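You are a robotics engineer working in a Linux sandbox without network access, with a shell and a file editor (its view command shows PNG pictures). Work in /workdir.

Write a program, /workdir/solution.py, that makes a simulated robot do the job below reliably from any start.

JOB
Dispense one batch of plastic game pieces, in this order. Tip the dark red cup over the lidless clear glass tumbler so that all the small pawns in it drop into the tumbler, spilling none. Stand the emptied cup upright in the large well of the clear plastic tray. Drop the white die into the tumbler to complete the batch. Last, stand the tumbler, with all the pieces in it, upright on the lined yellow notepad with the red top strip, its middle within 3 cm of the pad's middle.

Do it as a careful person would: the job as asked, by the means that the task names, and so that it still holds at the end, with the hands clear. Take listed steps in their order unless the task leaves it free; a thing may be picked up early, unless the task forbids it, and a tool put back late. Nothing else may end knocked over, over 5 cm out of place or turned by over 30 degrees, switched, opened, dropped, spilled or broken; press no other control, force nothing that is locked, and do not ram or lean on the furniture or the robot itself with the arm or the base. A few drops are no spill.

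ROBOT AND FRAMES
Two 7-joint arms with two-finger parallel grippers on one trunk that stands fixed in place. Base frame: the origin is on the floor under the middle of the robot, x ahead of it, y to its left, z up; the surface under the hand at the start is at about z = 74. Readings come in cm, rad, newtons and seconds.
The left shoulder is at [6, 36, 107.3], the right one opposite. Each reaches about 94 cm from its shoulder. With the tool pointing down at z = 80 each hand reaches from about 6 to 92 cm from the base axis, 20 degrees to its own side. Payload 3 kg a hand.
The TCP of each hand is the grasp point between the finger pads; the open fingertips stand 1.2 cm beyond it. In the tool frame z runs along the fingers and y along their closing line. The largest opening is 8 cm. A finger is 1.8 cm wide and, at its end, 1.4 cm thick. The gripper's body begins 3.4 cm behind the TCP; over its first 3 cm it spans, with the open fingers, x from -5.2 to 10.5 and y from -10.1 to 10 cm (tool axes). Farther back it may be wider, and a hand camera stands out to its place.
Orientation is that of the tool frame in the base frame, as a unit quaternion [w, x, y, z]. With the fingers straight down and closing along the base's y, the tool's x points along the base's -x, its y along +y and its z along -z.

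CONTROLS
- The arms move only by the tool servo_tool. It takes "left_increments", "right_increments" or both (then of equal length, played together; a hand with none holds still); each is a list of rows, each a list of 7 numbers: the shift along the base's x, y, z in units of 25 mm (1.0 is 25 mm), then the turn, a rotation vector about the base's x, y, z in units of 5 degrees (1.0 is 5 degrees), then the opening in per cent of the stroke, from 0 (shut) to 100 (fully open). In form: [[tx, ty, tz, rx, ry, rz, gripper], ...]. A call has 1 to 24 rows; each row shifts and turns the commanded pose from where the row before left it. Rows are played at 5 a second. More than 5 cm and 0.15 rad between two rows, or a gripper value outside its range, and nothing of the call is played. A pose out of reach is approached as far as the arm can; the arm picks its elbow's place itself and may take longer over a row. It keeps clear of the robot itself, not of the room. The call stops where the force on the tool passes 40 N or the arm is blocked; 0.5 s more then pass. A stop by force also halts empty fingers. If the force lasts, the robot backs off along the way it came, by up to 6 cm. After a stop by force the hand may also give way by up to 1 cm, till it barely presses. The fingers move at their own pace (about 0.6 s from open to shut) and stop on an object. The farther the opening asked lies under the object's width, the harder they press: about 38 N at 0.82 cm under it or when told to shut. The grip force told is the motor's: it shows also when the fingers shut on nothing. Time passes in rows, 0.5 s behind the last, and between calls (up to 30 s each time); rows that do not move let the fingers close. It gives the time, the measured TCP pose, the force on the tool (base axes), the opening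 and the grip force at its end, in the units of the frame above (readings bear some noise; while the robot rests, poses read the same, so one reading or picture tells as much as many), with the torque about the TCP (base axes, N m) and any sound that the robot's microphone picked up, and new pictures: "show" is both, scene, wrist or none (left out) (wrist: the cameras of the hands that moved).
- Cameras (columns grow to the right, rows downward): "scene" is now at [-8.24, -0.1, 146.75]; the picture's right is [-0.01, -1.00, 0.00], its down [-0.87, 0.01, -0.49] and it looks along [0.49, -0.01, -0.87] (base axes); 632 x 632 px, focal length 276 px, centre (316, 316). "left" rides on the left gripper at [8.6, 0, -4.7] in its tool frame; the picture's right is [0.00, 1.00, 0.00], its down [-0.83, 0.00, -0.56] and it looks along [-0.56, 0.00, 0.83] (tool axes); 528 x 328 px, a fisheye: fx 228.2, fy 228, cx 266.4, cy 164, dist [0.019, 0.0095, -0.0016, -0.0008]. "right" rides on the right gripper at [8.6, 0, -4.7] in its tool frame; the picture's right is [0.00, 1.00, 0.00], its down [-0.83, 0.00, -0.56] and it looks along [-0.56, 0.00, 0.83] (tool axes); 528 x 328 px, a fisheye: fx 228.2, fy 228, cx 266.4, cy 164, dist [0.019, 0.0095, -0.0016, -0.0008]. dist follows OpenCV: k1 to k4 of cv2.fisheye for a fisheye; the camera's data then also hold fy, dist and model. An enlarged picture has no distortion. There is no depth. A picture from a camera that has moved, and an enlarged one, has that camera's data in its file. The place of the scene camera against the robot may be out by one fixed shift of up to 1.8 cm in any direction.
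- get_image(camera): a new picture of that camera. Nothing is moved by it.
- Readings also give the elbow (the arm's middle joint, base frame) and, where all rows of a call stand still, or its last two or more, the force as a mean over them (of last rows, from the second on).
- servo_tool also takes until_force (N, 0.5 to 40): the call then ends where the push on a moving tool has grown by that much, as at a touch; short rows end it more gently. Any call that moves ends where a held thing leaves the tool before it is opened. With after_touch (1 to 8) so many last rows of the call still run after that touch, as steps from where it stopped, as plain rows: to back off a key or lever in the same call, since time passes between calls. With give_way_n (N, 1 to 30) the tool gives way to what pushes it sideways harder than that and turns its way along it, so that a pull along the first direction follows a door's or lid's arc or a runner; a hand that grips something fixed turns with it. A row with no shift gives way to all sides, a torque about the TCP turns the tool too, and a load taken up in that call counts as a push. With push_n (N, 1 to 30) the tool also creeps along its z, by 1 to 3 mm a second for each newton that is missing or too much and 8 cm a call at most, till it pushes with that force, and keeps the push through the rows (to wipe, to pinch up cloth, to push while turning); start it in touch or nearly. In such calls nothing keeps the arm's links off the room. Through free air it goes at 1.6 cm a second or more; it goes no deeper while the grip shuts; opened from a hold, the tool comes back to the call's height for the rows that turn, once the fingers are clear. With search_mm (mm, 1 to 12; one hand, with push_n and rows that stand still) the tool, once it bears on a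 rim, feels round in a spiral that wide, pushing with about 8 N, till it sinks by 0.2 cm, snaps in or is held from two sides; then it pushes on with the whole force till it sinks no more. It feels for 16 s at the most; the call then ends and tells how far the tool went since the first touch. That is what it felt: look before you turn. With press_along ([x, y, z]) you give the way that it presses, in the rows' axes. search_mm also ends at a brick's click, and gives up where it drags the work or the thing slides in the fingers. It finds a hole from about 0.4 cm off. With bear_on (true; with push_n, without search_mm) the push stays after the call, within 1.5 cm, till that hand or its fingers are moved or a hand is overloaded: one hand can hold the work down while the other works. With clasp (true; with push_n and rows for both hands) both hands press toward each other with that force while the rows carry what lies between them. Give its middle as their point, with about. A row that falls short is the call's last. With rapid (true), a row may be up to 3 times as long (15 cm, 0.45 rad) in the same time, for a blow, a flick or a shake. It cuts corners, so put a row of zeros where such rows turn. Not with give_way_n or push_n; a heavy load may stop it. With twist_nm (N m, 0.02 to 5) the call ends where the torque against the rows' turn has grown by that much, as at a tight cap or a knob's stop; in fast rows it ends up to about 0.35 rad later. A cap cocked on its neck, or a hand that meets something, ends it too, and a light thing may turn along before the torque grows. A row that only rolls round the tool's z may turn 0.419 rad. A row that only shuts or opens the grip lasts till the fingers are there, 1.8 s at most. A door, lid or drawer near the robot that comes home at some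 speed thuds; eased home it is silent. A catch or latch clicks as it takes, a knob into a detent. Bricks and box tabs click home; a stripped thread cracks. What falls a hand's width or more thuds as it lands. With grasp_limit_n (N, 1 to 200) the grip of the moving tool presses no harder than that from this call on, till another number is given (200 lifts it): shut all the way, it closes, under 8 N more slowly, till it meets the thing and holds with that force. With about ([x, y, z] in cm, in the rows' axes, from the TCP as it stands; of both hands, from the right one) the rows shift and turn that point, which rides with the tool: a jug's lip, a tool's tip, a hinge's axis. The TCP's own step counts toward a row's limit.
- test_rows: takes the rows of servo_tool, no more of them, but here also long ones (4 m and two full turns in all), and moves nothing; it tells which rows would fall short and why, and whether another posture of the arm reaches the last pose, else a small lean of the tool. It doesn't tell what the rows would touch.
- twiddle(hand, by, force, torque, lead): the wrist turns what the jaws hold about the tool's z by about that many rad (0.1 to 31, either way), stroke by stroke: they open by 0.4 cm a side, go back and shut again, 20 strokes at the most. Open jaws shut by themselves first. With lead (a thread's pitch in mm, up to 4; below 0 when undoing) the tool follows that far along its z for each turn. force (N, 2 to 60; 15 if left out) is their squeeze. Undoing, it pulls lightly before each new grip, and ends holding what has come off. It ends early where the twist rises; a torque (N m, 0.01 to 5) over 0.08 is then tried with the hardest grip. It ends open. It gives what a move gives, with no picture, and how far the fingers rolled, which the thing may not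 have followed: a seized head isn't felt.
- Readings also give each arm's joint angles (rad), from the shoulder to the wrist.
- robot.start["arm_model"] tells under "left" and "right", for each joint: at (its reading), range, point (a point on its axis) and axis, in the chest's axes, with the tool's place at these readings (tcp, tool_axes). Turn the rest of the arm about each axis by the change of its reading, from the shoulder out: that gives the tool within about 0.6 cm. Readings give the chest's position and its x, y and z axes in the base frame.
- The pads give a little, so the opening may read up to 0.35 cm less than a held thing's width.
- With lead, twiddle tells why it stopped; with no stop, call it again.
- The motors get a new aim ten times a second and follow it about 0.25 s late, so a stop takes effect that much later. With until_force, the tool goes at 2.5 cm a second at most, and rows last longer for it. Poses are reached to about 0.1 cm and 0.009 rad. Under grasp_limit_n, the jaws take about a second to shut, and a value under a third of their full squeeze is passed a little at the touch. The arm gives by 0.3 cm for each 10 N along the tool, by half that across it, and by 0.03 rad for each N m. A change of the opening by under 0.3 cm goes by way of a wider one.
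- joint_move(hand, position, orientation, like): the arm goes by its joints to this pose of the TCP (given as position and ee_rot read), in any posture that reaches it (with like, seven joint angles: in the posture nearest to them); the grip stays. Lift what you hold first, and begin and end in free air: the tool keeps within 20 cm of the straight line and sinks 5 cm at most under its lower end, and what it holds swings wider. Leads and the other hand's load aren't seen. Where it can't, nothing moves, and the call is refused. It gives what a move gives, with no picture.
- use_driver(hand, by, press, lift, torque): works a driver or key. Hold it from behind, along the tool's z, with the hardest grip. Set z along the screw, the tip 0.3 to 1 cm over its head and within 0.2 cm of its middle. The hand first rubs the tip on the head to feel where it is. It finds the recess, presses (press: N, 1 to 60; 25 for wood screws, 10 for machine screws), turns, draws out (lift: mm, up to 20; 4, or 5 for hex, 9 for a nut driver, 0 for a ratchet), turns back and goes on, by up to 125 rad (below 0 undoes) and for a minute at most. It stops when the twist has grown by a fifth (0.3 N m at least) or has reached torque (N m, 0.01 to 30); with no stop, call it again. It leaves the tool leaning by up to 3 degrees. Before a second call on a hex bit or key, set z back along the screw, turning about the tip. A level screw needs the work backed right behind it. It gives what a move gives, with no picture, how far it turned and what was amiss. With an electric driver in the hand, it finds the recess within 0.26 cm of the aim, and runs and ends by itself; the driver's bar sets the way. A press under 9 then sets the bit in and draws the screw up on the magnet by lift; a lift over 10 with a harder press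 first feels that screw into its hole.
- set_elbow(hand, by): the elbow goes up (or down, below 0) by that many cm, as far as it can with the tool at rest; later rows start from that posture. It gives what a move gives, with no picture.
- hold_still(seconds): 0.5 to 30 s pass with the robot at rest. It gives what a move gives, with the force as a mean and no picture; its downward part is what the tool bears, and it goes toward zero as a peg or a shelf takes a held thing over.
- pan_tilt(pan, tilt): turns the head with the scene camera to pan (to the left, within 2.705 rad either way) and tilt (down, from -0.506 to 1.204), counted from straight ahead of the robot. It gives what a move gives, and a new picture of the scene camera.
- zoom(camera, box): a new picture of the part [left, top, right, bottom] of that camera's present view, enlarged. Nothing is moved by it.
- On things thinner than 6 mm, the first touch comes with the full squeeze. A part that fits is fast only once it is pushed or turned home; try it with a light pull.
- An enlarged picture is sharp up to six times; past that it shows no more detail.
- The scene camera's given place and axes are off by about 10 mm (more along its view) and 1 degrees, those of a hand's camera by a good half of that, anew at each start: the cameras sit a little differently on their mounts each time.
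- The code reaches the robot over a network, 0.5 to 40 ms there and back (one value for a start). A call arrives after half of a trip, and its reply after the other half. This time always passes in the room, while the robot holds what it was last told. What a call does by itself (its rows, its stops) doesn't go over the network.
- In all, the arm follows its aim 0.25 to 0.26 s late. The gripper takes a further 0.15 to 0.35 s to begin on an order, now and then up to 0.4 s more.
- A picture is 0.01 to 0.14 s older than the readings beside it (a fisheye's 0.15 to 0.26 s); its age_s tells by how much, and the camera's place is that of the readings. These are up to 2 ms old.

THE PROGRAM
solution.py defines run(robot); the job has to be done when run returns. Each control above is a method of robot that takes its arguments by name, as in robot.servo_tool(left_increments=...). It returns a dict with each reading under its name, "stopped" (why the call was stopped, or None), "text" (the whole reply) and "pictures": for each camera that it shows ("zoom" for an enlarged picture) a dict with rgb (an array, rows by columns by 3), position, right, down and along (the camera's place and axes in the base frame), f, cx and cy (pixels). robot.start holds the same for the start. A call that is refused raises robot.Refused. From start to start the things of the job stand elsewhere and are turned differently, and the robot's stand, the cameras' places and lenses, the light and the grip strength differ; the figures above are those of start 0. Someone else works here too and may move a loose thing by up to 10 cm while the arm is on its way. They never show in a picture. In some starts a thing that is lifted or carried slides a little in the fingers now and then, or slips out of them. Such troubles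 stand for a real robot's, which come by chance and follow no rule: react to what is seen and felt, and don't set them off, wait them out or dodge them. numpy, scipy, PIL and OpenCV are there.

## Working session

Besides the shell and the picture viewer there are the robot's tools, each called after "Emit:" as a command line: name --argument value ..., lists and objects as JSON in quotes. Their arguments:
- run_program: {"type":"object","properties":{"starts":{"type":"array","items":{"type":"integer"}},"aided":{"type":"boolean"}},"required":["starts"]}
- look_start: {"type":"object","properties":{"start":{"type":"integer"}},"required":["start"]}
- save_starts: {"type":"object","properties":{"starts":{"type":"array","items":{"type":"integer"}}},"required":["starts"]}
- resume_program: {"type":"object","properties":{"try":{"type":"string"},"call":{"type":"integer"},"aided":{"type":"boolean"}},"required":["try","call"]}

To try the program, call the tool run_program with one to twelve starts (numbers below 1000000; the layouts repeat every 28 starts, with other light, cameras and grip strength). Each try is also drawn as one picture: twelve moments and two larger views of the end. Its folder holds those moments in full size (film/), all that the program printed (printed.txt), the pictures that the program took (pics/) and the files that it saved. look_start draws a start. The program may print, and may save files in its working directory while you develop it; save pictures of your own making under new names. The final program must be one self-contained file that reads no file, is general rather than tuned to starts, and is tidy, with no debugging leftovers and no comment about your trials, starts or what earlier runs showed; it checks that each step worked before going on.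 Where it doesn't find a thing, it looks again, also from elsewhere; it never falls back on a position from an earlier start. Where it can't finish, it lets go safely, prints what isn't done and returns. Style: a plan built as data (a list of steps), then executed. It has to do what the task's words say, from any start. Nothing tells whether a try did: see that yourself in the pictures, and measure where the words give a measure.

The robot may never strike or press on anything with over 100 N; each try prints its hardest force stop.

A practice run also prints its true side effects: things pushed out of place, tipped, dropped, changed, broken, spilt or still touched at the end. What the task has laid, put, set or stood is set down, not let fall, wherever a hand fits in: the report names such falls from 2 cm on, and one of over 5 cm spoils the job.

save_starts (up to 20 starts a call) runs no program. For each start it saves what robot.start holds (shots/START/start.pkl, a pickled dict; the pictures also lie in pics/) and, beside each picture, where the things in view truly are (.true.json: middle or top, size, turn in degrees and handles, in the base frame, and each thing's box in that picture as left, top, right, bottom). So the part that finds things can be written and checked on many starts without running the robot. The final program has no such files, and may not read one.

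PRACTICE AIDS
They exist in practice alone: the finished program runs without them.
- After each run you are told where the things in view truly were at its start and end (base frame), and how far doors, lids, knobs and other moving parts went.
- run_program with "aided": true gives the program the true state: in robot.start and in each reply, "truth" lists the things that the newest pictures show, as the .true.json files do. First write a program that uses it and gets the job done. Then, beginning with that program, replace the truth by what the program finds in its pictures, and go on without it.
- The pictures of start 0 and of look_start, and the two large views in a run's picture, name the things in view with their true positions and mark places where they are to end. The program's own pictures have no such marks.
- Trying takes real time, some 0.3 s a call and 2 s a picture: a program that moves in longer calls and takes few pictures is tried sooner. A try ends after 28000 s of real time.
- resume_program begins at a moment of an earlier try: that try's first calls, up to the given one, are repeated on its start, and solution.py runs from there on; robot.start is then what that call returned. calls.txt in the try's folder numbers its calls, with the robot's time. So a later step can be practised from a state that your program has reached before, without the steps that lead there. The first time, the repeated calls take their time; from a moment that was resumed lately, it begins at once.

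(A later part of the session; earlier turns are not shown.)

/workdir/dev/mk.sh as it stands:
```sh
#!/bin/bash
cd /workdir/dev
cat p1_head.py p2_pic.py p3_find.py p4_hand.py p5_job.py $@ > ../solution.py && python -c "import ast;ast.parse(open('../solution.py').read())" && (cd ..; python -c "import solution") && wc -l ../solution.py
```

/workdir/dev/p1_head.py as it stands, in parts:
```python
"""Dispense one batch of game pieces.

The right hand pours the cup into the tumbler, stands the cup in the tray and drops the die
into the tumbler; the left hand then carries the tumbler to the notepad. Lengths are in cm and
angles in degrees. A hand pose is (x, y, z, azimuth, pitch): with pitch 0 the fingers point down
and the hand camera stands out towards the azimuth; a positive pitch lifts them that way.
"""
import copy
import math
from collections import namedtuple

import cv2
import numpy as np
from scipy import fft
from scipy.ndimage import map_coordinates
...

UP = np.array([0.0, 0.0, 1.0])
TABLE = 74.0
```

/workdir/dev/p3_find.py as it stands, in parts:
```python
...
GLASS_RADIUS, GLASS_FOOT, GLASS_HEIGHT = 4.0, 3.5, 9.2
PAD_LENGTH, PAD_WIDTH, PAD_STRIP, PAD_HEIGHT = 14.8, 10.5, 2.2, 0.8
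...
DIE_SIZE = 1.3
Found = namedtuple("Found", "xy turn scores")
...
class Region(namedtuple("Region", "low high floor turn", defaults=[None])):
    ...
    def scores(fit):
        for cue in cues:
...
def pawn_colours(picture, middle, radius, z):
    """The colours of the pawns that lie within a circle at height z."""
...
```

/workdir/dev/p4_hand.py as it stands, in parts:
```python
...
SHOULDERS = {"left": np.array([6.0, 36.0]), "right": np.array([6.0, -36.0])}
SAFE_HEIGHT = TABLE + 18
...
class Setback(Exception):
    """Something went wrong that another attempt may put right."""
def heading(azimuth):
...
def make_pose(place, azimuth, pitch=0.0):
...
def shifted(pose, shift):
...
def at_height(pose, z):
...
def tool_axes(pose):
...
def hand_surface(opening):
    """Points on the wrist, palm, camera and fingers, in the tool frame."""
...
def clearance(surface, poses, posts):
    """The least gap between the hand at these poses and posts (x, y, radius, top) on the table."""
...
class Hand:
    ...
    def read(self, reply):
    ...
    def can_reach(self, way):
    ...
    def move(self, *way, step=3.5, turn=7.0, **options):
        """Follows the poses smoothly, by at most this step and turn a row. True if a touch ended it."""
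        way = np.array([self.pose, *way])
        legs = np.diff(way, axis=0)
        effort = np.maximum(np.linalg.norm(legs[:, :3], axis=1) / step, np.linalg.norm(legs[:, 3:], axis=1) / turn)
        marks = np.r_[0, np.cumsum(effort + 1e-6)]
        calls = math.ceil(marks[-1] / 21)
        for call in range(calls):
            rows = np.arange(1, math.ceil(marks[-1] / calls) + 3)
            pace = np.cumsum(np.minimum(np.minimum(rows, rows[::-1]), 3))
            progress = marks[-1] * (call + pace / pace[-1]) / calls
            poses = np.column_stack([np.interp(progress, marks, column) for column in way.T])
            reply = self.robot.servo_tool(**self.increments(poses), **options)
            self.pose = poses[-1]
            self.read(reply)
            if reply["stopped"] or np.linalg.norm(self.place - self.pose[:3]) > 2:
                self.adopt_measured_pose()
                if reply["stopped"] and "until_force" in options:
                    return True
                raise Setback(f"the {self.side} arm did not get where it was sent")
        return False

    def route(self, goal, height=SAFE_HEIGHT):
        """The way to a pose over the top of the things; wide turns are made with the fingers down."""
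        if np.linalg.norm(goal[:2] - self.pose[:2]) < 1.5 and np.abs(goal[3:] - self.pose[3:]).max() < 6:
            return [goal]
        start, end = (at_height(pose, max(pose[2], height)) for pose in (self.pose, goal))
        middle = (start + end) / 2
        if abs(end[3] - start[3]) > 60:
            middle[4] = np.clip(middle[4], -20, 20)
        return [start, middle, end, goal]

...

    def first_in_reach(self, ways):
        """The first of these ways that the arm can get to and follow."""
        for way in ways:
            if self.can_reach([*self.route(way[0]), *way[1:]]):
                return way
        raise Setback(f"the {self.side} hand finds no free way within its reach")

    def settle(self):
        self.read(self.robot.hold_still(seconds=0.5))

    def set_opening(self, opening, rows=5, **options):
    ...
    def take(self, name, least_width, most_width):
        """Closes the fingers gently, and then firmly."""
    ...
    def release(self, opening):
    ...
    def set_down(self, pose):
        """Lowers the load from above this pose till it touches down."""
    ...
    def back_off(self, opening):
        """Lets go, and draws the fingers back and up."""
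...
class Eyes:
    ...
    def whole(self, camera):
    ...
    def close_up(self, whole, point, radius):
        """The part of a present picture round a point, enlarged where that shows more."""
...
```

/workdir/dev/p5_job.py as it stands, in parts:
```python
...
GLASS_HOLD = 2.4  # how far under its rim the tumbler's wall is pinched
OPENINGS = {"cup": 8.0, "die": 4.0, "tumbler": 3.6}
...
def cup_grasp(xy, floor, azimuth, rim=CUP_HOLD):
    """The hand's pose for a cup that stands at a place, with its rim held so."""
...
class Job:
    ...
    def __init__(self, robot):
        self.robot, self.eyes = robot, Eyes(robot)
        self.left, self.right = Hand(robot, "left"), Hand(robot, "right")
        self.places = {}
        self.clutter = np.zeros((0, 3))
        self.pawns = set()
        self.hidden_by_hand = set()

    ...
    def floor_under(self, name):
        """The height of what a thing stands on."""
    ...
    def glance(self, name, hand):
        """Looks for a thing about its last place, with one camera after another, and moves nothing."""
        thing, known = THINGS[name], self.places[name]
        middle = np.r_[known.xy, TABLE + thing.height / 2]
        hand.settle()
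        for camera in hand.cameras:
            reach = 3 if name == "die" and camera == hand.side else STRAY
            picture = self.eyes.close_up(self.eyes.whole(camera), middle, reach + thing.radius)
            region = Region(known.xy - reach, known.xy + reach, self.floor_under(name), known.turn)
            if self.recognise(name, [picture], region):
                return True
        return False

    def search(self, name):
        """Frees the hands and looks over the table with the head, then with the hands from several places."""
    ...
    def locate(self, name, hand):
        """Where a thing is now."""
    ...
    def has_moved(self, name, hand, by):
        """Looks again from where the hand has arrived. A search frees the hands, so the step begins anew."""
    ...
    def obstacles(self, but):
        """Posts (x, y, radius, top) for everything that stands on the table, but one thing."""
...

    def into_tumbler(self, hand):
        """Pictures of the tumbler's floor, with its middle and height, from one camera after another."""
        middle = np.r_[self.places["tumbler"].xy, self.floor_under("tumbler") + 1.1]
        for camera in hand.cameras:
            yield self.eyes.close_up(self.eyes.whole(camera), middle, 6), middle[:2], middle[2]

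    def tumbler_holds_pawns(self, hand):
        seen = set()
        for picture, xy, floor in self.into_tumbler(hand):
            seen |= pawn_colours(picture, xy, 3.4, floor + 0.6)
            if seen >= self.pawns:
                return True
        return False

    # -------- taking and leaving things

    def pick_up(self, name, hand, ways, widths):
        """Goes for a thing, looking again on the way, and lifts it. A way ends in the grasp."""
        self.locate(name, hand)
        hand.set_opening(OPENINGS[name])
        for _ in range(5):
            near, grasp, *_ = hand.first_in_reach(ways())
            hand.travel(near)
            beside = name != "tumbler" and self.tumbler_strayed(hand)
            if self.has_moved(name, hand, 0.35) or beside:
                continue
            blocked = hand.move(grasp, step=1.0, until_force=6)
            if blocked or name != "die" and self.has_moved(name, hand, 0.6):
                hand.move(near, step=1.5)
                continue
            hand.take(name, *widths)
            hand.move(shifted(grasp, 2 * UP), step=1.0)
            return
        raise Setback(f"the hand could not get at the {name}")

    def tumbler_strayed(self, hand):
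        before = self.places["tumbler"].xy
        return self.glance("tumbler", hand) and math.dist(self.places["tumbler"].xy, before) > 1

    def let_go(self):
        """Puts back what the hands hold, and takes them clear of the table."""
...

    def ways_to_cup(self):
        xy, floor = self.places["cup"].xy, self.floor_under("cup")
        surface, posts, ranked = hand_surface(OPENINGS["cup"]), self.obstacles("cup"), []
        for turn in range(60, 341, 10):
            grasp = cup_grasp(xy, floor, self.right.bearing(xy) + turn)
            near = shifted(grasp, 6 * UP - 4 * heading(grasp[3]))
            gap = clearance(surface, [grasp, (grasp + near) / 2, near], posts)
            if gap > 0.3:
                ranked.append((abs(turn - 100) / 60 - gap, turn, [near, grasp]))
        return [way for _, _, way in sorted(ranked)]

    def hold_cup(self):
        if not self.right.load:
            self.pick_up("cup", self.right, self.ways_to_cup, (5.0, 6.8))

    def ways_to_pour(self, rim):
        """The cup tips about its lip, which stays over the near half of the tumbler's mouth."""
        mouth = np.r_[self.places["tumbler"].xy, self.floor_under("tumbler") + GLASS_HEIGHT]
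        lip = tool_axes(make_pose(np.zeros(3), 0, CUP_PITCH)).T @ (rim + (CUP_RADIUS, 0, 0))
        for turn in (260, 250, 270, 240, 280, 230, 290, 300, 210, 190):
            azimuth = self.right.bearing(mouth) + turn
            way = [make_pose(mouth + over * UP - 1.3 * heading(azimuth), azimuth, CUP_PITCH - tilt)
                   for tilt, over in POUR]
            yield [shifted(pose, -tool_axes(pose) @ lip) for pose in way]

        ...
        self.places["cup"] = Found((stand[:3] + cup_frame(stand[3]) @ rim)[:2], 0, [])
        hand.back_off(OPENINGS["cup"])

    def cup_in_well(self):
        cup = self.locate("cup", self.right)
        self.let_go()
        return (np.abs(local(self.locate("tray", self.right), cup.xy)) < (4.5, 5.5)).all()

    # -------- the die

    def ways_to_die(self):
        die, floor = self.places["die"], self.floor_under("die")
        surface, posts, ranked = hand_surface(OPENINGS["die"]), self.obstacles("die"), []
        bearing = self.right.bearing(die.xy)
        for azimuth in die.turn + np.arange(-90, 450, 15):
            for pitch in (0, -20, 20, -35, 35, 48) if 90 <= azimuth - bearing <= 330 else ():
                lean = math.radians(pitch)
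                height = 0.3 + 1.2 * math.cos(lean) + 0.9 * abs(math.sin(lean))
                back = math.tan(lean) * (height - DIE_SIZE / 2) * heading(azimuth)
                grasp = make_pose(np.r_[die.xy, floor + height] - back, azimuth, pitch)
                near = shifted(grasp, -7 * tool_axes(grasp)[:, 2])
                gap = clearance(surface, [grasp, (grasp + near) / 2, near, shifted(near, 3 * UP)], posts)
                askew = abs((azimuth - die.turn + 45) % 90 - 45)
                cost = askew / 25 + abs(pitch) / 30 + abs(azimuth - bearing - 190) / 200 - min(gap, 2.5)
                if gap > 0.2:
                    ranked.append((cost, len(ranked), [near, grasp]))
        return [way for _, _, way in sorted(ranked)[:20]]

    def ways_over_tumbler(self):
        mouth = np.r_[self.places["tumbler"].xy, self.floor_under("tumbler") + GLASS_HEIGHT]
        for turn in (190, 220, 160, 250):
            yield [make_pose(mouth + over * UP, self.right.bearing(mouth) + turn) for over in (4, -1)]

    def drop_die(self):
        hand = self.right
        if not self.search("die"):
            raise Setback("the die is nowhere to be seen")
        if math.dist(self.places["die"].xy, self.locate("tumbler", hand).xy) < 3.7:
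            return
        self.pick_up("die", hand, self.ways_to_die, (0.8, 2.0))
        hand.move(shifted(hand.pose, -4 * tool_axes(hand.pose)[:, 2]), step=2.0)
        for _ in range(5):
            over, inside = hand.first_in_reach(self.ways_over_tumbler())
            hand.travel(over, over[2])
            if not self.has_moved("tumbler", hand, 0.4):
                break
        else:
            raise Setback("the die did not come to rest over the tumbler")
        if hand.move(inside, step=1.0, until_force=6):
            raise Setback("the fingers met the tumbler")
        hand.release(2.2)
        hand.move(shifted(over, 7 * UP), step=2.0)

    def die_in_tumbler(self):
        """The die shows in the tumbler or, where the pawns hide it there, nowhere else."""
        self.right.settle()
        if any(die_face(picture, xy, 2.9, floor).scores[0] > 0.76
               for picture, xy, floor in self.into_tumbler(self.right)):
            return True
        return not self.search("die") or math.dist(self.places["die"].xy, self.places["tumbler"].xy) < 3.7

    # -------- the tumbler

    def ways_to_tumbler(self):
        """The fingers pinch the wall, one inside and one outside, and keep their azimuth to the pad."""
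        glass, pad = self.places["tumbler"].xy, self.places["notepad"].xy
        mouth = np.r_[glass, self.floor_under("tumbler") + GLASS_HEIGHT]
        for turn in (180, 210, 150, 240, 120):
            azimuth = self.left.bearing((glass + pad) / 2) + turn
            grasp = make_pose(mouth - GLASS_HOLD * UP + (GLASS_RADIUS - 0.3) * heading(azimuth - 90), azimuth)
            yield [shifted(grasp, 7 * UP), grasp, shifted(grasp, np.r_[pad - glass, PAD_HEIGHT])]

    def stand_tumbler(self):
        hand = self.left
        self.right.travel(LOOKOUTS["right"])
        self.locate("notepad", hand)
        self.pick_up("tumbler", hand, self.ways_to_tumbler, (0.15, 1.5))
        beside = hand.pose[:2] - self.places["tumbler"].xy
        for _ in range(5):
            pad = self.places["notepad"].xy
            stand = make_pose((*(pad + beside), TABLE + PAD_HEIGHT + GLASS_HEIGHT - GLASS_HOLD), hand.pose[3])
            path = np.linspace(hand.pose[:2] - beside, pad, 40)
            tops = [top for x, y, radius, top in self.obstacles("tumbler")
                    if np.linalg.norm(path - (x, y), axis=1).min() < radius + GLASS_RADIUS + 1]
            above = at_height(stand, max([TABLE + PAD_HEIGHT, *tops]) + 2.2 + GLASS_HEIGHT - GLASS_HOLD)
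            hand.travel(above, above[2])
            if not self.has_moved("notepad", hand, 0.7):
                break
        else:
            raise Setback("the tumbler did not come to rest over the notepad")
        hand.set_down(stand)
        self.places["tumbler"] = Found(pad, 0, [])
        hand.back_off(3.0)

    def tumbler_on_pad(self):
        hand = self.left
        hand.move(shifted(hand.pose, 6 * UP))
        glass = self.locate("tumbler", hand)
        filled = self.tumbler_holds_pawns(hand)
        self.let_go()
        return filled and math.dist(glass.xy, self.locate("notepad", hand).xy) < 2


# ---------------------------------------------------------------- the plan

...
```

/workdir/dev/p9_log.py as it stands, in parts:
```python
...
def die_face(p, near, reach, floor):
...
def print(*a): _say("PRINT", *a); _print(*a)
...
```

```bash
cd /workdir/dev; python - <<'E'
s=open('p4_hand.py').read()
a=s.index("    def route(self"); b=s.index("    def settle(self")
s=s[:a]+'''    def route(self, goal, height=SAFE_HEIGHT, start=None):
        """The way to a pose over the top of the things.

        It keeps its distance from the shoulder, and makes wide turns with the fingers down.
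        """
        start = self.pose if start is None else start
        if np.linalg.norm(goal[:2] - start[:2]) < 1.5 and np.abs(goal[3:] - start[3:]).max() < 6:
            return [goal]
        way = np.linspace(*(at_height(pose, max(pose[2], height)) for pose in (start, goal)), 5)
        outward = way[:, :2] - SHOULDERS[self.side]
        radii = np.linalg.norm(outward, axis=1)
        least = np.minimum(np.linspace(radii[0], radii[-1], 5), 32)
        way[:, :2] += outward * np.maximum(least / radii - 1, 0)[:, None]
        if abs(goal[3] - start[3]) > 60:
            way[:, 4] = np.interp(range(5), (0, 2, 4), (start[4], np.clip(way[2, 4], -20, 20), goal[4]))
        return [*way, goal]

    def travel(self, goal, height=SAFE_HEIGHT):
        pace = {"step": 2.0, "turn": 6.0} if self.load else {}
        self.move(*self.route(goal, height), **pace)

    def reachable(self, ways, height=SAFE_HEIGHT):
        """The first of these ways that the arm can get to and follow, or None."""
        return next((way for way in ways if self.can_reach([*self.route(way[0], height), *way[1:]])), None)

    def choose(self, ways, height=SAFE_HEIGHT):
        way = self.reachable(ways, height)
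        if way is None:
            raise Setback(f"the {self.side} hand finds no free way within its reach")
        return way

'''+s[b:]
s=s.replace('''            if reply["stopped"] or np.linalg.norm(self.place - self.pose[:3]) > 2:''','''            if reply["stopped"] or math.dist(self.place, self.pose[:3]) > (1.2 if call == calls - 1 else 3):''')
open('p4_hand.py','w').write(s)

s=open('p5_job.py').read()
s=s.replace("first_in_reach","choose")
s=s.replace('''        self.places = {}
''','''        self.at_work = self.right
        self.places = {}
''')
a=s.index("    def pick_up("); b=s.index("    def tumbler_strayed(")
s=s[:a]+'''    def pick_up(self, name, hands, ways, widths):
        """Goes for a thing with the first hand that can reach it, looking again on the way, and grips it.

        A way begins with a pose near the thing and the grasp; the near pose is returned.
        """
        self.locate(name, hands[0])
        hand = next((hand for hand in hands[:-1] if hand.reachable(ways(hand))), hands[-1])
        self.at_work = hand
        hand.set_opening(OPENINGS[name])
        for _ in range(5):
            near, grasp, *_ = hand.choose(ways(hand))
            hand.travel(near)
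            beside = name != "tumbler" and self.tumbler_strayed(hand)
            if self.has_moved(name, hand, 0.35) or beside:
                continue
            blocked = hand.move(grasp, step=1.0, until_force=6)
            if blocked or name != "die" and self.has_moved(name, hand, 0.6):
                hand.move(near, step=1.5)
                continue
            hand.take(name, *widths)
            return near
        raise Setback(f"the hand could not get at the {name}")

'''+s[b:]
s=s.replace('''    def ways_to_cup(self):''','''    def ways_to_cup(self, hand):''').replace("cup_grasp(xy, floor, self.right.bearing(xy) + turn)","cup_grasp(xy, floor, hand.bearing(xy) + turn)")
s=s.replace('''            self.pick_up("cup", self.right, self.ways_to_cup, (5.0, 6.8))
''','''            self.pick_up("cup", [self.right], self.ways_to_cup, (5.0, 6.8))
            self.right.move(shifted(self.right.pose, 2 * UP), step=1.0)
''')
a=s.index("    # -------- the die"); b=s.index("# ---------------------------------------------------------------- the plan")
s=s[:a]+'''    # -------- the die

    def ways_to_die(self, hand):
        """Grasps from above, best across two faces; the hand leans where something stands close by."""
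        die, floor = self.places["die"], self.floor_under("die")
        surface, posts, ranked = hand_surface(OPENINGS["die"]), self.obstacles("die"), []
        bearing = hand.bearing(die.xy)
        for azimuth in die.turn + np.arange(-90, 450, 15):
            for pitch in (0, -20, 20, -35, 35, 48) if 90 <= azimuth - bearing <= 330 else ():
                lean = math.radians(pitch)
                height = 0.3 + 1.2 * math.cos(lean) + 0.9 * abs(math.sin(lean))
                back = math.tan(lean) * (height - DIE_SIZE / 2) * heading(azimuth)
                grasp = make_pose(np.r_[die.xy, floor + height] - back, azimuth, pitch)
                near = shifted(grasp, -7 * tool_axes(grasp)[:, 2])
                gap = clearance(surface, [grasp, (grasp + near) / 2, near, shifted(near, 3 * UP)], posts)
                askew = abs((azimuth - die.turn + 45) % 90 - 45)
                cost = askew / 25 + abs(pitch) / 30 + abs(azimuth - bearing - 190) / 200 - min(gap, 2.5)
                if gap > 0.2:
                    ranked.append((cost, len(ranked), [near, grasp]))
        return [way for _, _, way in sorted(ranked)[:50]]

    def ways_into_tumbler(self, hand):
        mouth = self.tumbler_mouth()
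        for turn, pitch in ((190, 0), (230, 0), (150, 0), (180, 15), (320, 15)):
            yield [make_pose(mouth + over * UP, hand.bearing(mouth) + turn, pitch) for over in (4, -1, 11)]

    def drop_die(self):
        if not self.search("die"):
            raise Setback("the die is nowhere to be seen")
        if math.dist(self.places["die"].xy, self.locate("tumbler", self.right).xy) < 3.7:
            return
        near = self.pick_up("die", [self.right, self.left], self.ways_to_die, (0.8, 2.0))
        hand = self.at_work
        hand.move(near, step=1.5)
        for _ in range(5):
            height = self.tumbler_mouth()[2] + 4
            over, inside, clear = hand.choose(self.ways_into_tumbler(hand), height)
            hand.travel(over, height)
            if not self.has_moved("tumbler", hand, 0.4):
                break
        else:
            raise Setback("the die did not come to rest over the tumbler")
        if hand.move(inside, step=1.0, until_force=6):
            raise Setback("the fingers met the tumbler")
        hand.release(2.2)
        hand.move(clear, step=2.0)

    def die_in_tumbler(self):
        """The die shows in the tumbler or, where the pawns hide it there, nowhere else."""
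        if any(die_face(picture, xy, 2.9, floor).scores[0] > 0.76 for picture, xy, floor in self.into_tumbler()):
            return True
        return not self.search("die") or math.dist(self.places["die"].xy, self.places["tumbler"].xy) < 3.7

    # -------- the tumbler

    def way_to_pad(self, hand, start, beside):
        """A low carry from a pose with the TCP this far beside the tumbler's middle, and the stand."""
        pad = self.places["notepad"].xy
        hold = GLASS_HEIGHT - GLASS_HOLD
        path = np.linspace(start[:2] - beside, pad, 40)
        tops = [top for x, y, radius, top in self.obstacles("tumbler")
                if np.linalg.norm(path - (x, y), axis=1).min() < radius + GLASS_RADIUS + 1]
        above = make_pose((*(pad + beside), max([TABLE + PAD_HEIGHT, *tops]) + 2.2 + hold), start[3])
        return [*hand.route(above, above[2], start), at_height(above, TABLE + PAD_HEIGHT + hold)]

    def ways_to_tumbler(self, hand):
        """The fingers pinch the wall, one inside and one outside, at a side that suits the pad too."""
        mouth = self.tumbler_mouth()
        bearing = hand.bearing((mouth[:2] + self.places["notepad"].xy) / 2)
        for turn, side in ((180, -90), (180, 90), (140, -90), (220, 90), (100, -90), (260, 90)):
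            beside = (GLASS_RADIUS - 0.3) * heading(bearing + turn + side)
            grasp = make_pose(mouth - GLASS_HOLD * UP + beside, bearing + turn)
            carry = self.way_to_pad(hand, grasp, beside[:2])
            if all(math.dist(pose[:2], SHOULDERS[hand.side]) > 28 for pose in carry):
                yield [shifted(grasp, 7 * UP), grasp, *carry, shifted(carry[-1], 14 * UP)]

    def stand_tumbler(self):
        self.let_go()
        self.locate("notepad", self.left)
        self.pick_up("tumbler", [self.left, self.right], self.ways_to_tumbler, (0.15, 1.5))
        hand = self.at_work
        beside = hand.pose[:2] - self.places["tumbler"].xy
        hand.move(shifted(hand.pose, 2 * UP), step=1.0)
        for _ in range(5):
            *carry, stand = self.way_to_pad(hand, hand.pose, beside)
            if not hand.can_reach([*carry, stand, shifted(stand, 14 * UP)]):
                raise Setback("the notepad is out of reach with this hold")
            hand.move(*carry, step=1.8)
            if not self.has_moved("notepad", hand, 0.7):
                break
        else:
            raise Setback("the tumbler did not come to rest over the notepad")
        hand.set_down(stand)
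        self.places["tumbler"] = Found(stand[:2] - beside, 0, [])
        hand.back_off(3.0)
        hand.move(shifted(hand.pose, 6 * UP))

    def tumbler_on_pad(self):
        glass = self.locate("tumbler", self.at_work)
        filled = self.tumbler_holds_pawns()
        self.let_go()
        return filled and math.dist(glass.xy, self.locate("notepad", self.at_work).xy) < 2


'''+s[b:]
a=s.index("    def into_tumbler("); b=s.index("    # -------- taking and leaving")
s=s[:a]+'''    def tumbler_mouth(self):
        return np.r_[self.places["tumbler"].xy, self.floor_under("tumbler") + GLASS_HEIGHT]

    def into_tumbler(self):
        """Pictures of the tumbler's floor, with its middle and height, from one camera after another."""
        middle = self.tumbler_mouth() - (GLASS_HEIGHT - 1.1) * UP
        self.at_work.settle()
        for camera in self.at_work.cameras:
            yield self.eyes.close_up(self.eyes.whole(camera), middle, 6), middle[:2], middle[2]

    def tumbler_holds_pawns(self):
        seen = set()
        for picture, xy, floor in self.into_tumbler():
            seen |= pawn_colours(picture, xy, 3.4, floor + 0.6)
            if seen >= self.pawns:
                return True
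        return False

'''+s[b:]
s=s.replace('''        hand.settle()
        arrived = self.tumbler_holds_pawns(hand)''','''        arrived = self.tumbler_holds_pawns()''')
s=s.replace('''        mouth = np.r_[self.places["tumbler"].xy, self.floor_under("tumbler") + GLASS_HEIGHT]
        lip''','''        mouth = self.tumbler_mouth()
        lip''')
open('p5_job.py','w').write(s)
E
cat > sm.py <<'E'
import sys,re,glob,math
for d in sorted(sum((glob.glob('/workdir/runs/%s*'%a) for a in sys.argv[1:]),[])):
    try: L=open(d+'/out.txt').read().split('\n')
    except FileNotFoundError: continue
    last={};ev=[];rims=[];weak=[];downs=[];held=None
    for l in L:
        m=re.match(r'\s*([\d.]+) find (\w+) (\w+) (\d+) (\w+) \[\s*([-\d.]+)\s+([-\d.]+)\s*\] (\S+) \[(.*)\]',l)
        if m:
            n=m[2];p=(float(m[6]),float(m[7]));sc=[float(x) for x in m[9].split()]
            sure={'tumbler':(0.3,0.2,-1),'cup':(0.33,0.6),'notepad':(0.5,0.7,0.45),'tray':(0.45,0.33,0.33),'die':(0.76,)}[n]
            if all(a>b for a,b in zip(sc,sure)):
                if n in last and math.dist(p,last[n])>1: ev.append('MOVED %s %.1f @%s'%(n,math.dist(p,last[n]),m[1]))
                last[n]=p
            elif n in last and math.dist(p,last[n])>0.8 and n!='tray': weak.append('%s/%s'%(n[:3],m[3][0]))
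        m=re.search(r'take (\w+)',l)
        if m: last.pop(m[1],None)
        m=re.search(r'held_cup -> \(array\(\[(.*)\]\)',l)
        if m: rims.append(float(m[1].split(',')[2]))
        m=re.search(r'set_down ->\s+\[\s*\S+\s+\S+\s+(\S+)',l)
        if m: downs.append(m[1])
        if 'PRINT' in l and 'dispensed' not in l: ev.append(l.strip()[:130])
        if 'STOP' in l and 'as much as' not in l: ev.append(l.strip()[:100])
    print(d.split('/')[-1],'rim',min(rims,default=0),max(rims,default=0),'down',*downs,'face',*[re.search(r'\[([\d.]+)\]$',l)[1] for l in L if ' face ' in l],'miss',*weak,'nr',sum('noreach' in l for l in L),'search',sum(' search ' in l for l in L),*ev)
E
./mk.sh p9_log.py; python sm.py 010
```

```text
1188 ../solution.py
010_start100 rim 1.5 2.1 down 79.61 81.96 face 0.83 miss nr 0 search 1
010_start101 rim 1.7 1.7 down 80.24 82.01 face 0.89 miss nr 0 search 1
010_start102 rim 1.7 1.7 down 80.25 81.96 face 0.84 miss die/r tum/r nr 0 search 1
010_start103 rim 1.7 1.7 down 80.25 81.88 face 0.95 miss tum/r not/l nr 0 search 1
010_start104 rim 1.5 1.5 down 80.37 81.99 face 0.78 miss tum/r nr 0 search 1
010_start105 rim 1.5 1.7 down 80.27 82.03 face 0.93 miss nr 0 search 1
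010_start106 rim 1.5 1.5 down 80.35 81.85 face 0.85 miss tum/r nr 0 search 1
010_start107 rim 1.5 1.7 down 80.29 82.03 face 0.93 miss tum/r nr 0 search 1
010_start108 rim 1.5 1.7 down 80.29 81.07 81.15 81.2 81.15 81.02 face 0.82 miss nr 0 search 1 230.4 PRINT Setback while trying to stand the tumbler on the notepad: the left arm did not get where it was sent. 272.6 PRINT Setback while trying to stand the tumbler on the notepad: the left arm did not get where it was sent. 314.5 PRINT Setback while trying to stand the tumbler on the notepad: the left arm did not get where it was sent. 356.2 PRINT Setback while trying to stand the tumbler on the notepad: the left arm did not get where it was sent. 398.1 PRINT Setback while trying to stand the tumbler on the notepad: the left arm did not get where it was sent. 414.1 PRINT Not done: stand the tumbler on the notepad.
010_start109 rim 1.3 1.7 down 80.6 81.85 face 0.93 miss die/r tum/r nr 0 search 1
```

```bash
cd /workdir/dev; cat mk.sh; wc -l p*.py; cat p1_head.py p4_hand.py
```

```text
#!/bin/bash
cd /workdir/dev
cat p1_head.py p2_pic.py p3_find.py p4_hand.py p5_job.py $@ > ../solution.py && python -c "import ast;ast.parse(open('../solution.py').read())" && (cd ..; python -c "import solution") && wc -l ../solution.py
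   20 p1_head.py
  173 p2_pic.py
  248 p3_find.py
  230 p4_hand.py
  463 p5_job.py
   54 p9_log.py
 1188 total
"""Dispense one batch of game pieces.

The right hand pours the cup into the tumbler, stands the cup in the tray and drops the die
into the tumbler; the left hand then carries the tumbler to the notepad. Lengths are in cm and
angles in degrees. A hand pose is (x, y, z, azimuth, pitch): with pitch 0 the fingers point down
and the hand camera stands out towards the azimuth; a positive pitch lifts them that way.
"""
import copy
import math
from collections import namedtuple

import cv2
import numpy as np
from scipy import fft
from scipy.ndimage import map_coordinates
from scipy.optimize import least_squares, minimize
from scipy.spatial.transform import Rotation

UP = np.array([0.0, 0.0, 1.0])
TABLE = 74.0


# ---------------------------------------------------------------- hands

SHOULDERS = {"left": np.array([6.0, 36.0]), "right": np.array([6.0, -36.0])}
SAFE_HEIGHT = TABLE + 18

Load = namedtuple("Load", "name least_width grasp")


class Setback(Exception):
    """Something went wrong that another attempt may put right."""


def heading(azimuth):
    return np.array([math.cos(math.radians(azimuth)), math.sin(math.radians(azimuth)), 0.0])


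def make_pose(place, azimuth, pitch=0.0):
    return np.array([*place, azimuth, pitch], float)


def shifted(pose, shift):
    return pose + np.r_[shift, 0, 0]


def at_height(pose, z):
    return shifted(pose, (z - pose[2]) * UP)


def tool_axes(pose):
    ahead, pitch = heading(pose[3]), math.radians(pose[4])
    x = math.cos(pitch) * ahead + math.sin(pitch) * UP
    z = math.sin(pitch) * ahead - math.cos(pitch) * UP
    return np.column_stack([x, np.cross(z, x), z])


def hand_surface(opening):
    """Points on the wrist, palm, camera and fingers, in the tool frame."""
    boxes = [((-2.1, -10.1, -11.5), (2.1, 10.1, -3.4)), ((-5.2, -2.5, -8.3), (-2.1, 2.5, -4.2)),
             ((7.6, -1.3, -7.4), (10.9, 1.3, -3.9)), ((3, -0.6, -9.5), (7.6, 0.6, -6.2)),
             ((-4.7, -4.7, -26), (4.7, 4.7, -11))]
    for side in (1, -1):
        boxes.append(((-0.9, side * opening / 2, -0.6), (0.9, side * (opening / 2 + 1.4), 1.2)))
        boxes.append(((-0.9, side * (opening / 2 + 1), -3.4), (0.9, side * (opening / 2 + 2.6), -0.6)))
    points = []
    for corner, opposite in boxes:
        ticks = [np.linspace(a, b, math.ceil(abs(b - a) / 1.5) + 1) for a, b in zip(corner, opposite)]
        block = np.stack(np.meshgrid(*ticks), -1).reshape(-1, 3)
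        points.append(block[((block == corner) | (block == opposite)).any(1)])
    return np.vstack(points)


def clearance(surface, poses, posts):
    """The least gap between the hand at these poses and posts (x, y, radius, top) on the table."""
    points = np.vstack([surface @ tool_axes(pose).T + pose[:3] for pose in poses])
    if points[:, 2].min() < TABLE + 0.1:
        return -1.0
    posts = posts[np.linalg.norm(posts[:, :2] - poses[0][:2], axis=1) < 30]
    points = points[points[:, 2] < posts[:, 3].max(initial=TABLE) + 3]
    beside = np.linalg.norm(points[:, None, :2] - posts[:, :2], axis=2) - posts[:, 2]
    above = points[:, 2:] - posts[:, 3]
    gaps = np.where((beside > 0) & (above > 0), np.hypot(beside, above), np.maximum(beside, above))
    return gaps.min(initial=3.0)


class Hand:
    """One arm. Its azimuth is counted on without wrapping, so that turns stay in the wrist's range."""

    def __init__(self, robot, side):
        self.robot, self.side = robot, side
        self.cameras = (side, "scene", "left" if side == "right" else "right")
        self.opening, self.load = 8.0, None
        self.pose = make_pose(np.zeros(3), 180)
        self.read(robot.start)
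        self.adopt_measured_pose()

    def read(self, reply):
        self.place = np.array(reply[f"{self.side}_position"], float)
        self.axes = Rotation.from_quat(np.roll(reply[f"{self.side}_ee_rot"], -1)).as_matrix()
        self.width = reply[f"{self.side}_width"]
        if self.load and self.width < self.load.least_width:
            name, self.load = self.load.name, None
            self.adopt_measured_pose()
            raise Setback(f"the {name} slipped out of the fingers")

    def adopt_measured_pose(self):
        azimuth = math.degrees(math.atan2(self.axes[0, 1], -self.axes[1, 1]))
        azimuth = self.pose[3] + (azimuth - self.pose[3] + 180) % 360 - 180
        self.pose = make_pose(self.place, azimuth, math.degrees(math.atan2(self.axes[2, 0], -self.axes[2, 2])))

    def bearing(self, xy):
        """The direction in which the arm points when it reaches for a place."""
        dx, dy = xy[:2] - SHOULDERS[self.side]
        return math.degrees(math.atan2(dy, dx))

    def increments(self, poses):
        place, axes, rows = self.place, self.axes, []
        for pose in poses:
            turn = Rotation.from_matrix(tool_axes(pose) @ axes.T).as_rotvec(degrees=True)
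            rows.append(np.r_[(pose[:3] - place) / 2.5, turn / 5, self.opening / 8 * 100].tolist())
            place, axes = pose[:3], tool_axes(pose)
        return {f"{self.side}_increments": rows}

    def can_reach(self, way):
        poses = []
        for start, end in zip([self.pose, *way], way):
            poses.extend(np.linspace(start, end, 2 + int(abs(end[3] - start[3]) / 45))[1:])
        return "every row is in reach" in self.robot.test_rows(**self.increments(poses))["text"]

    def move(self, *way, step=3.5, turn=7.0, **options):
        """Follows the poses smoothly, by at most this step and turn a row. True if a touch ended it."""
        way = np.array([self.pose, *way])
        legs = np.diff(way, axis=0)
        effort = np.maximum(np.linalg.norm(legs[:, :3], axis=1) / step, np.linalg.norm(legs[:, 3:], axis=1) / turn)
        marks = np.r_[0, np.cumsum(effort + 1e-6)]
        calls = math.ceil(marks[-1] / 21)
        for call in range(calls):
            rows = np.arange(1, math.ceil(marks[-1] / calls) + 3)
            pace = np.cumsum(np.minimum(np.minimum(rows, rows[::-1]), 3))
            progress = marks[-1] * (call + pace / pace[-1]) / calls
            poses = np.column_stack([np.interp(progress, marks, column) for column in way.T])
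            reply = self.robot.servo_tool(**self.increments(poses), **options)
            self.pose = poses[-1]
            self.read(reply)
            if reply["stopped"] or math.dist(self.place, self.pose[:3]) > (1.2 if call == calls - 1 else 3):
                self.adopt_measured_pose()
                if reply["stopped"] and "until_force" in options:
                    return True
                raise Setback(f"the {self.side} arm did not get where it was sent")
        return False

    def route(self, goal, height=SAFE_HEIGHT, start=None):
        """The way to a pose over the top of the things.

        It keeps its distance from the shoulder, and makes wide turns with the fingers down.
        """
        start = self.pose if start is None else start
        if np.linalg.norm(goal[:2] - start[:2]) < 1.5 and np.abs(goal[3:] - start[3:]).max() < 6:
            return [goal]
        way = np.linspace(*(at_height(pose, max(pose[2], height)) for pose in (start, goal)), 5)
        outward = way[:, :2] - SHOULDERS[self.side]
        radii = np.linalg.norm(outward, axis=1)
        least = np.minimum(np.linspace(radii[0], radii[-1], 5), 32)
        way[:, :2] += outward * np.maximum(least / radii - 1, 0)[:, None]
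        if abs(goal[3] - start[3]) > 60:
            way[:, 4] = np.interp(range(5), (0, 2, 4), (start[4], np.clip(way[2, 4], -20, 20), goal[4]))
        return [*way, goal]

    def travel(self, goal, height=SAFE_HEIGHT):
        pace = {"step": 2.0, "turn": 6.0} if self.load else {}
        self.move(*self.route(goal, height), **pace)

    def reachable(self, ways, height=SAFE_HEIGHT):
        """The first of these ways that the arm can get to and follow, or None."""
        return next((way for way in ways if self.can_reach([*self.route(way[0], height), *way[1:]])), None)

    def choose(self, ways, height=SAFE_HEIGHT):
        way = self.reachable(ways, height)
        if way is None:
            raise Setback(f"the {self.side} hand finds no free way within its reach")
        return way

    def settle(self):
        self.read(self.robot.hold_still(seconds=0.5))

    def set_opening(self, opening, rows=5, **options):
        self.opening = opening
        row = [0.0] * 6 + [opening / 8 * 100]
        self.read(self.robot.servo_tool(**{f"{self.side}_increments": [row] * rows}, **options))

    def take(self, name, least_width, most_width):
        """Closes the fingers gently, and then firmly."""
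        self.set_opening(0.0, rows=10, grasp_limit_n=7)
        self.set_opening(0.0, grasp_limit_n=200)
        if not least_width < self.width < most_width:
            raise Setback(f"the fingers missed the {name}")
        self.load = Load(name, least_width, self.pose)

    def release(self, opening):
        self.load = None
        self.set_opening(opening)

    def set_down(self, pose):
        """Lowers the load from above this pose till it touches down."""
        touched = self.move(shifted(pose, 1.2 * UP), step=0.5, until_force=4)
        if not touched and not self.move(shifted(pose, -2 * UP), step=0.25, until_force=4):
            raise Setback(f"the {self.load.name} found no footing")

    def back_off(self, opening):
        """Lets go, and draws the fingers back and up."""
        self.release(opening)
        self.move(shifted(self.pose, 5 * UP - 3 * tool_axes(self.pose)[:, 2]), step=1.5)


# ---------------------------------------------------------------- eyes

HEAD_TILES = [(42, 0), (42, -38), (42, 38), (75, -18), (75, 18)]


class Eyes:
    """The three cameras."""

    def __init__(self, robot):
        self.robot = robot
        self.mounts = {}

    def whole(self, camera):
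        return Picture(camera, self.robot.get_image(camera=camera)["pictures"][camera], self.mounts.get(camera))

    def enlarged(self, camera, box):
        data = self.robot.zoom(camera=camera, box=[int(edge) for edge in box])["pictures"]["zoom"]
        return Picture(camera, data, self.mounts.get(camera))

    def close_up(self, whole, point, radius):
        """The part of a present picture round a point, enlarged where that shows more."""
        pixel, seen = whole.project(point)
        half = radius * whole.focal[0] / np.linalg.norm(point - whole.place)
        if not seen or half > 140:
            return whole
        size = np.array(whole.rgb.shape[1::-1])
        return self.enlarged(whole.camera, [*np.maximum(pixel - half, 0), *np.minimum(pixel + half, size)])

    def tiles(self, camera):
        """Enlarged pictures that together show what the camera sees of the table."""
        if camera != "scene":
            return [self.enlarged(camera, (left, top, left + 200, top + 200))
                    for top in (0, 100) for left in (164, 0, 328)]
        whole = self.whole(camera)
        return [self.close_up(whole, np.array([*xy, TABLE]), 26) for xy in HEAD_TILES]
```

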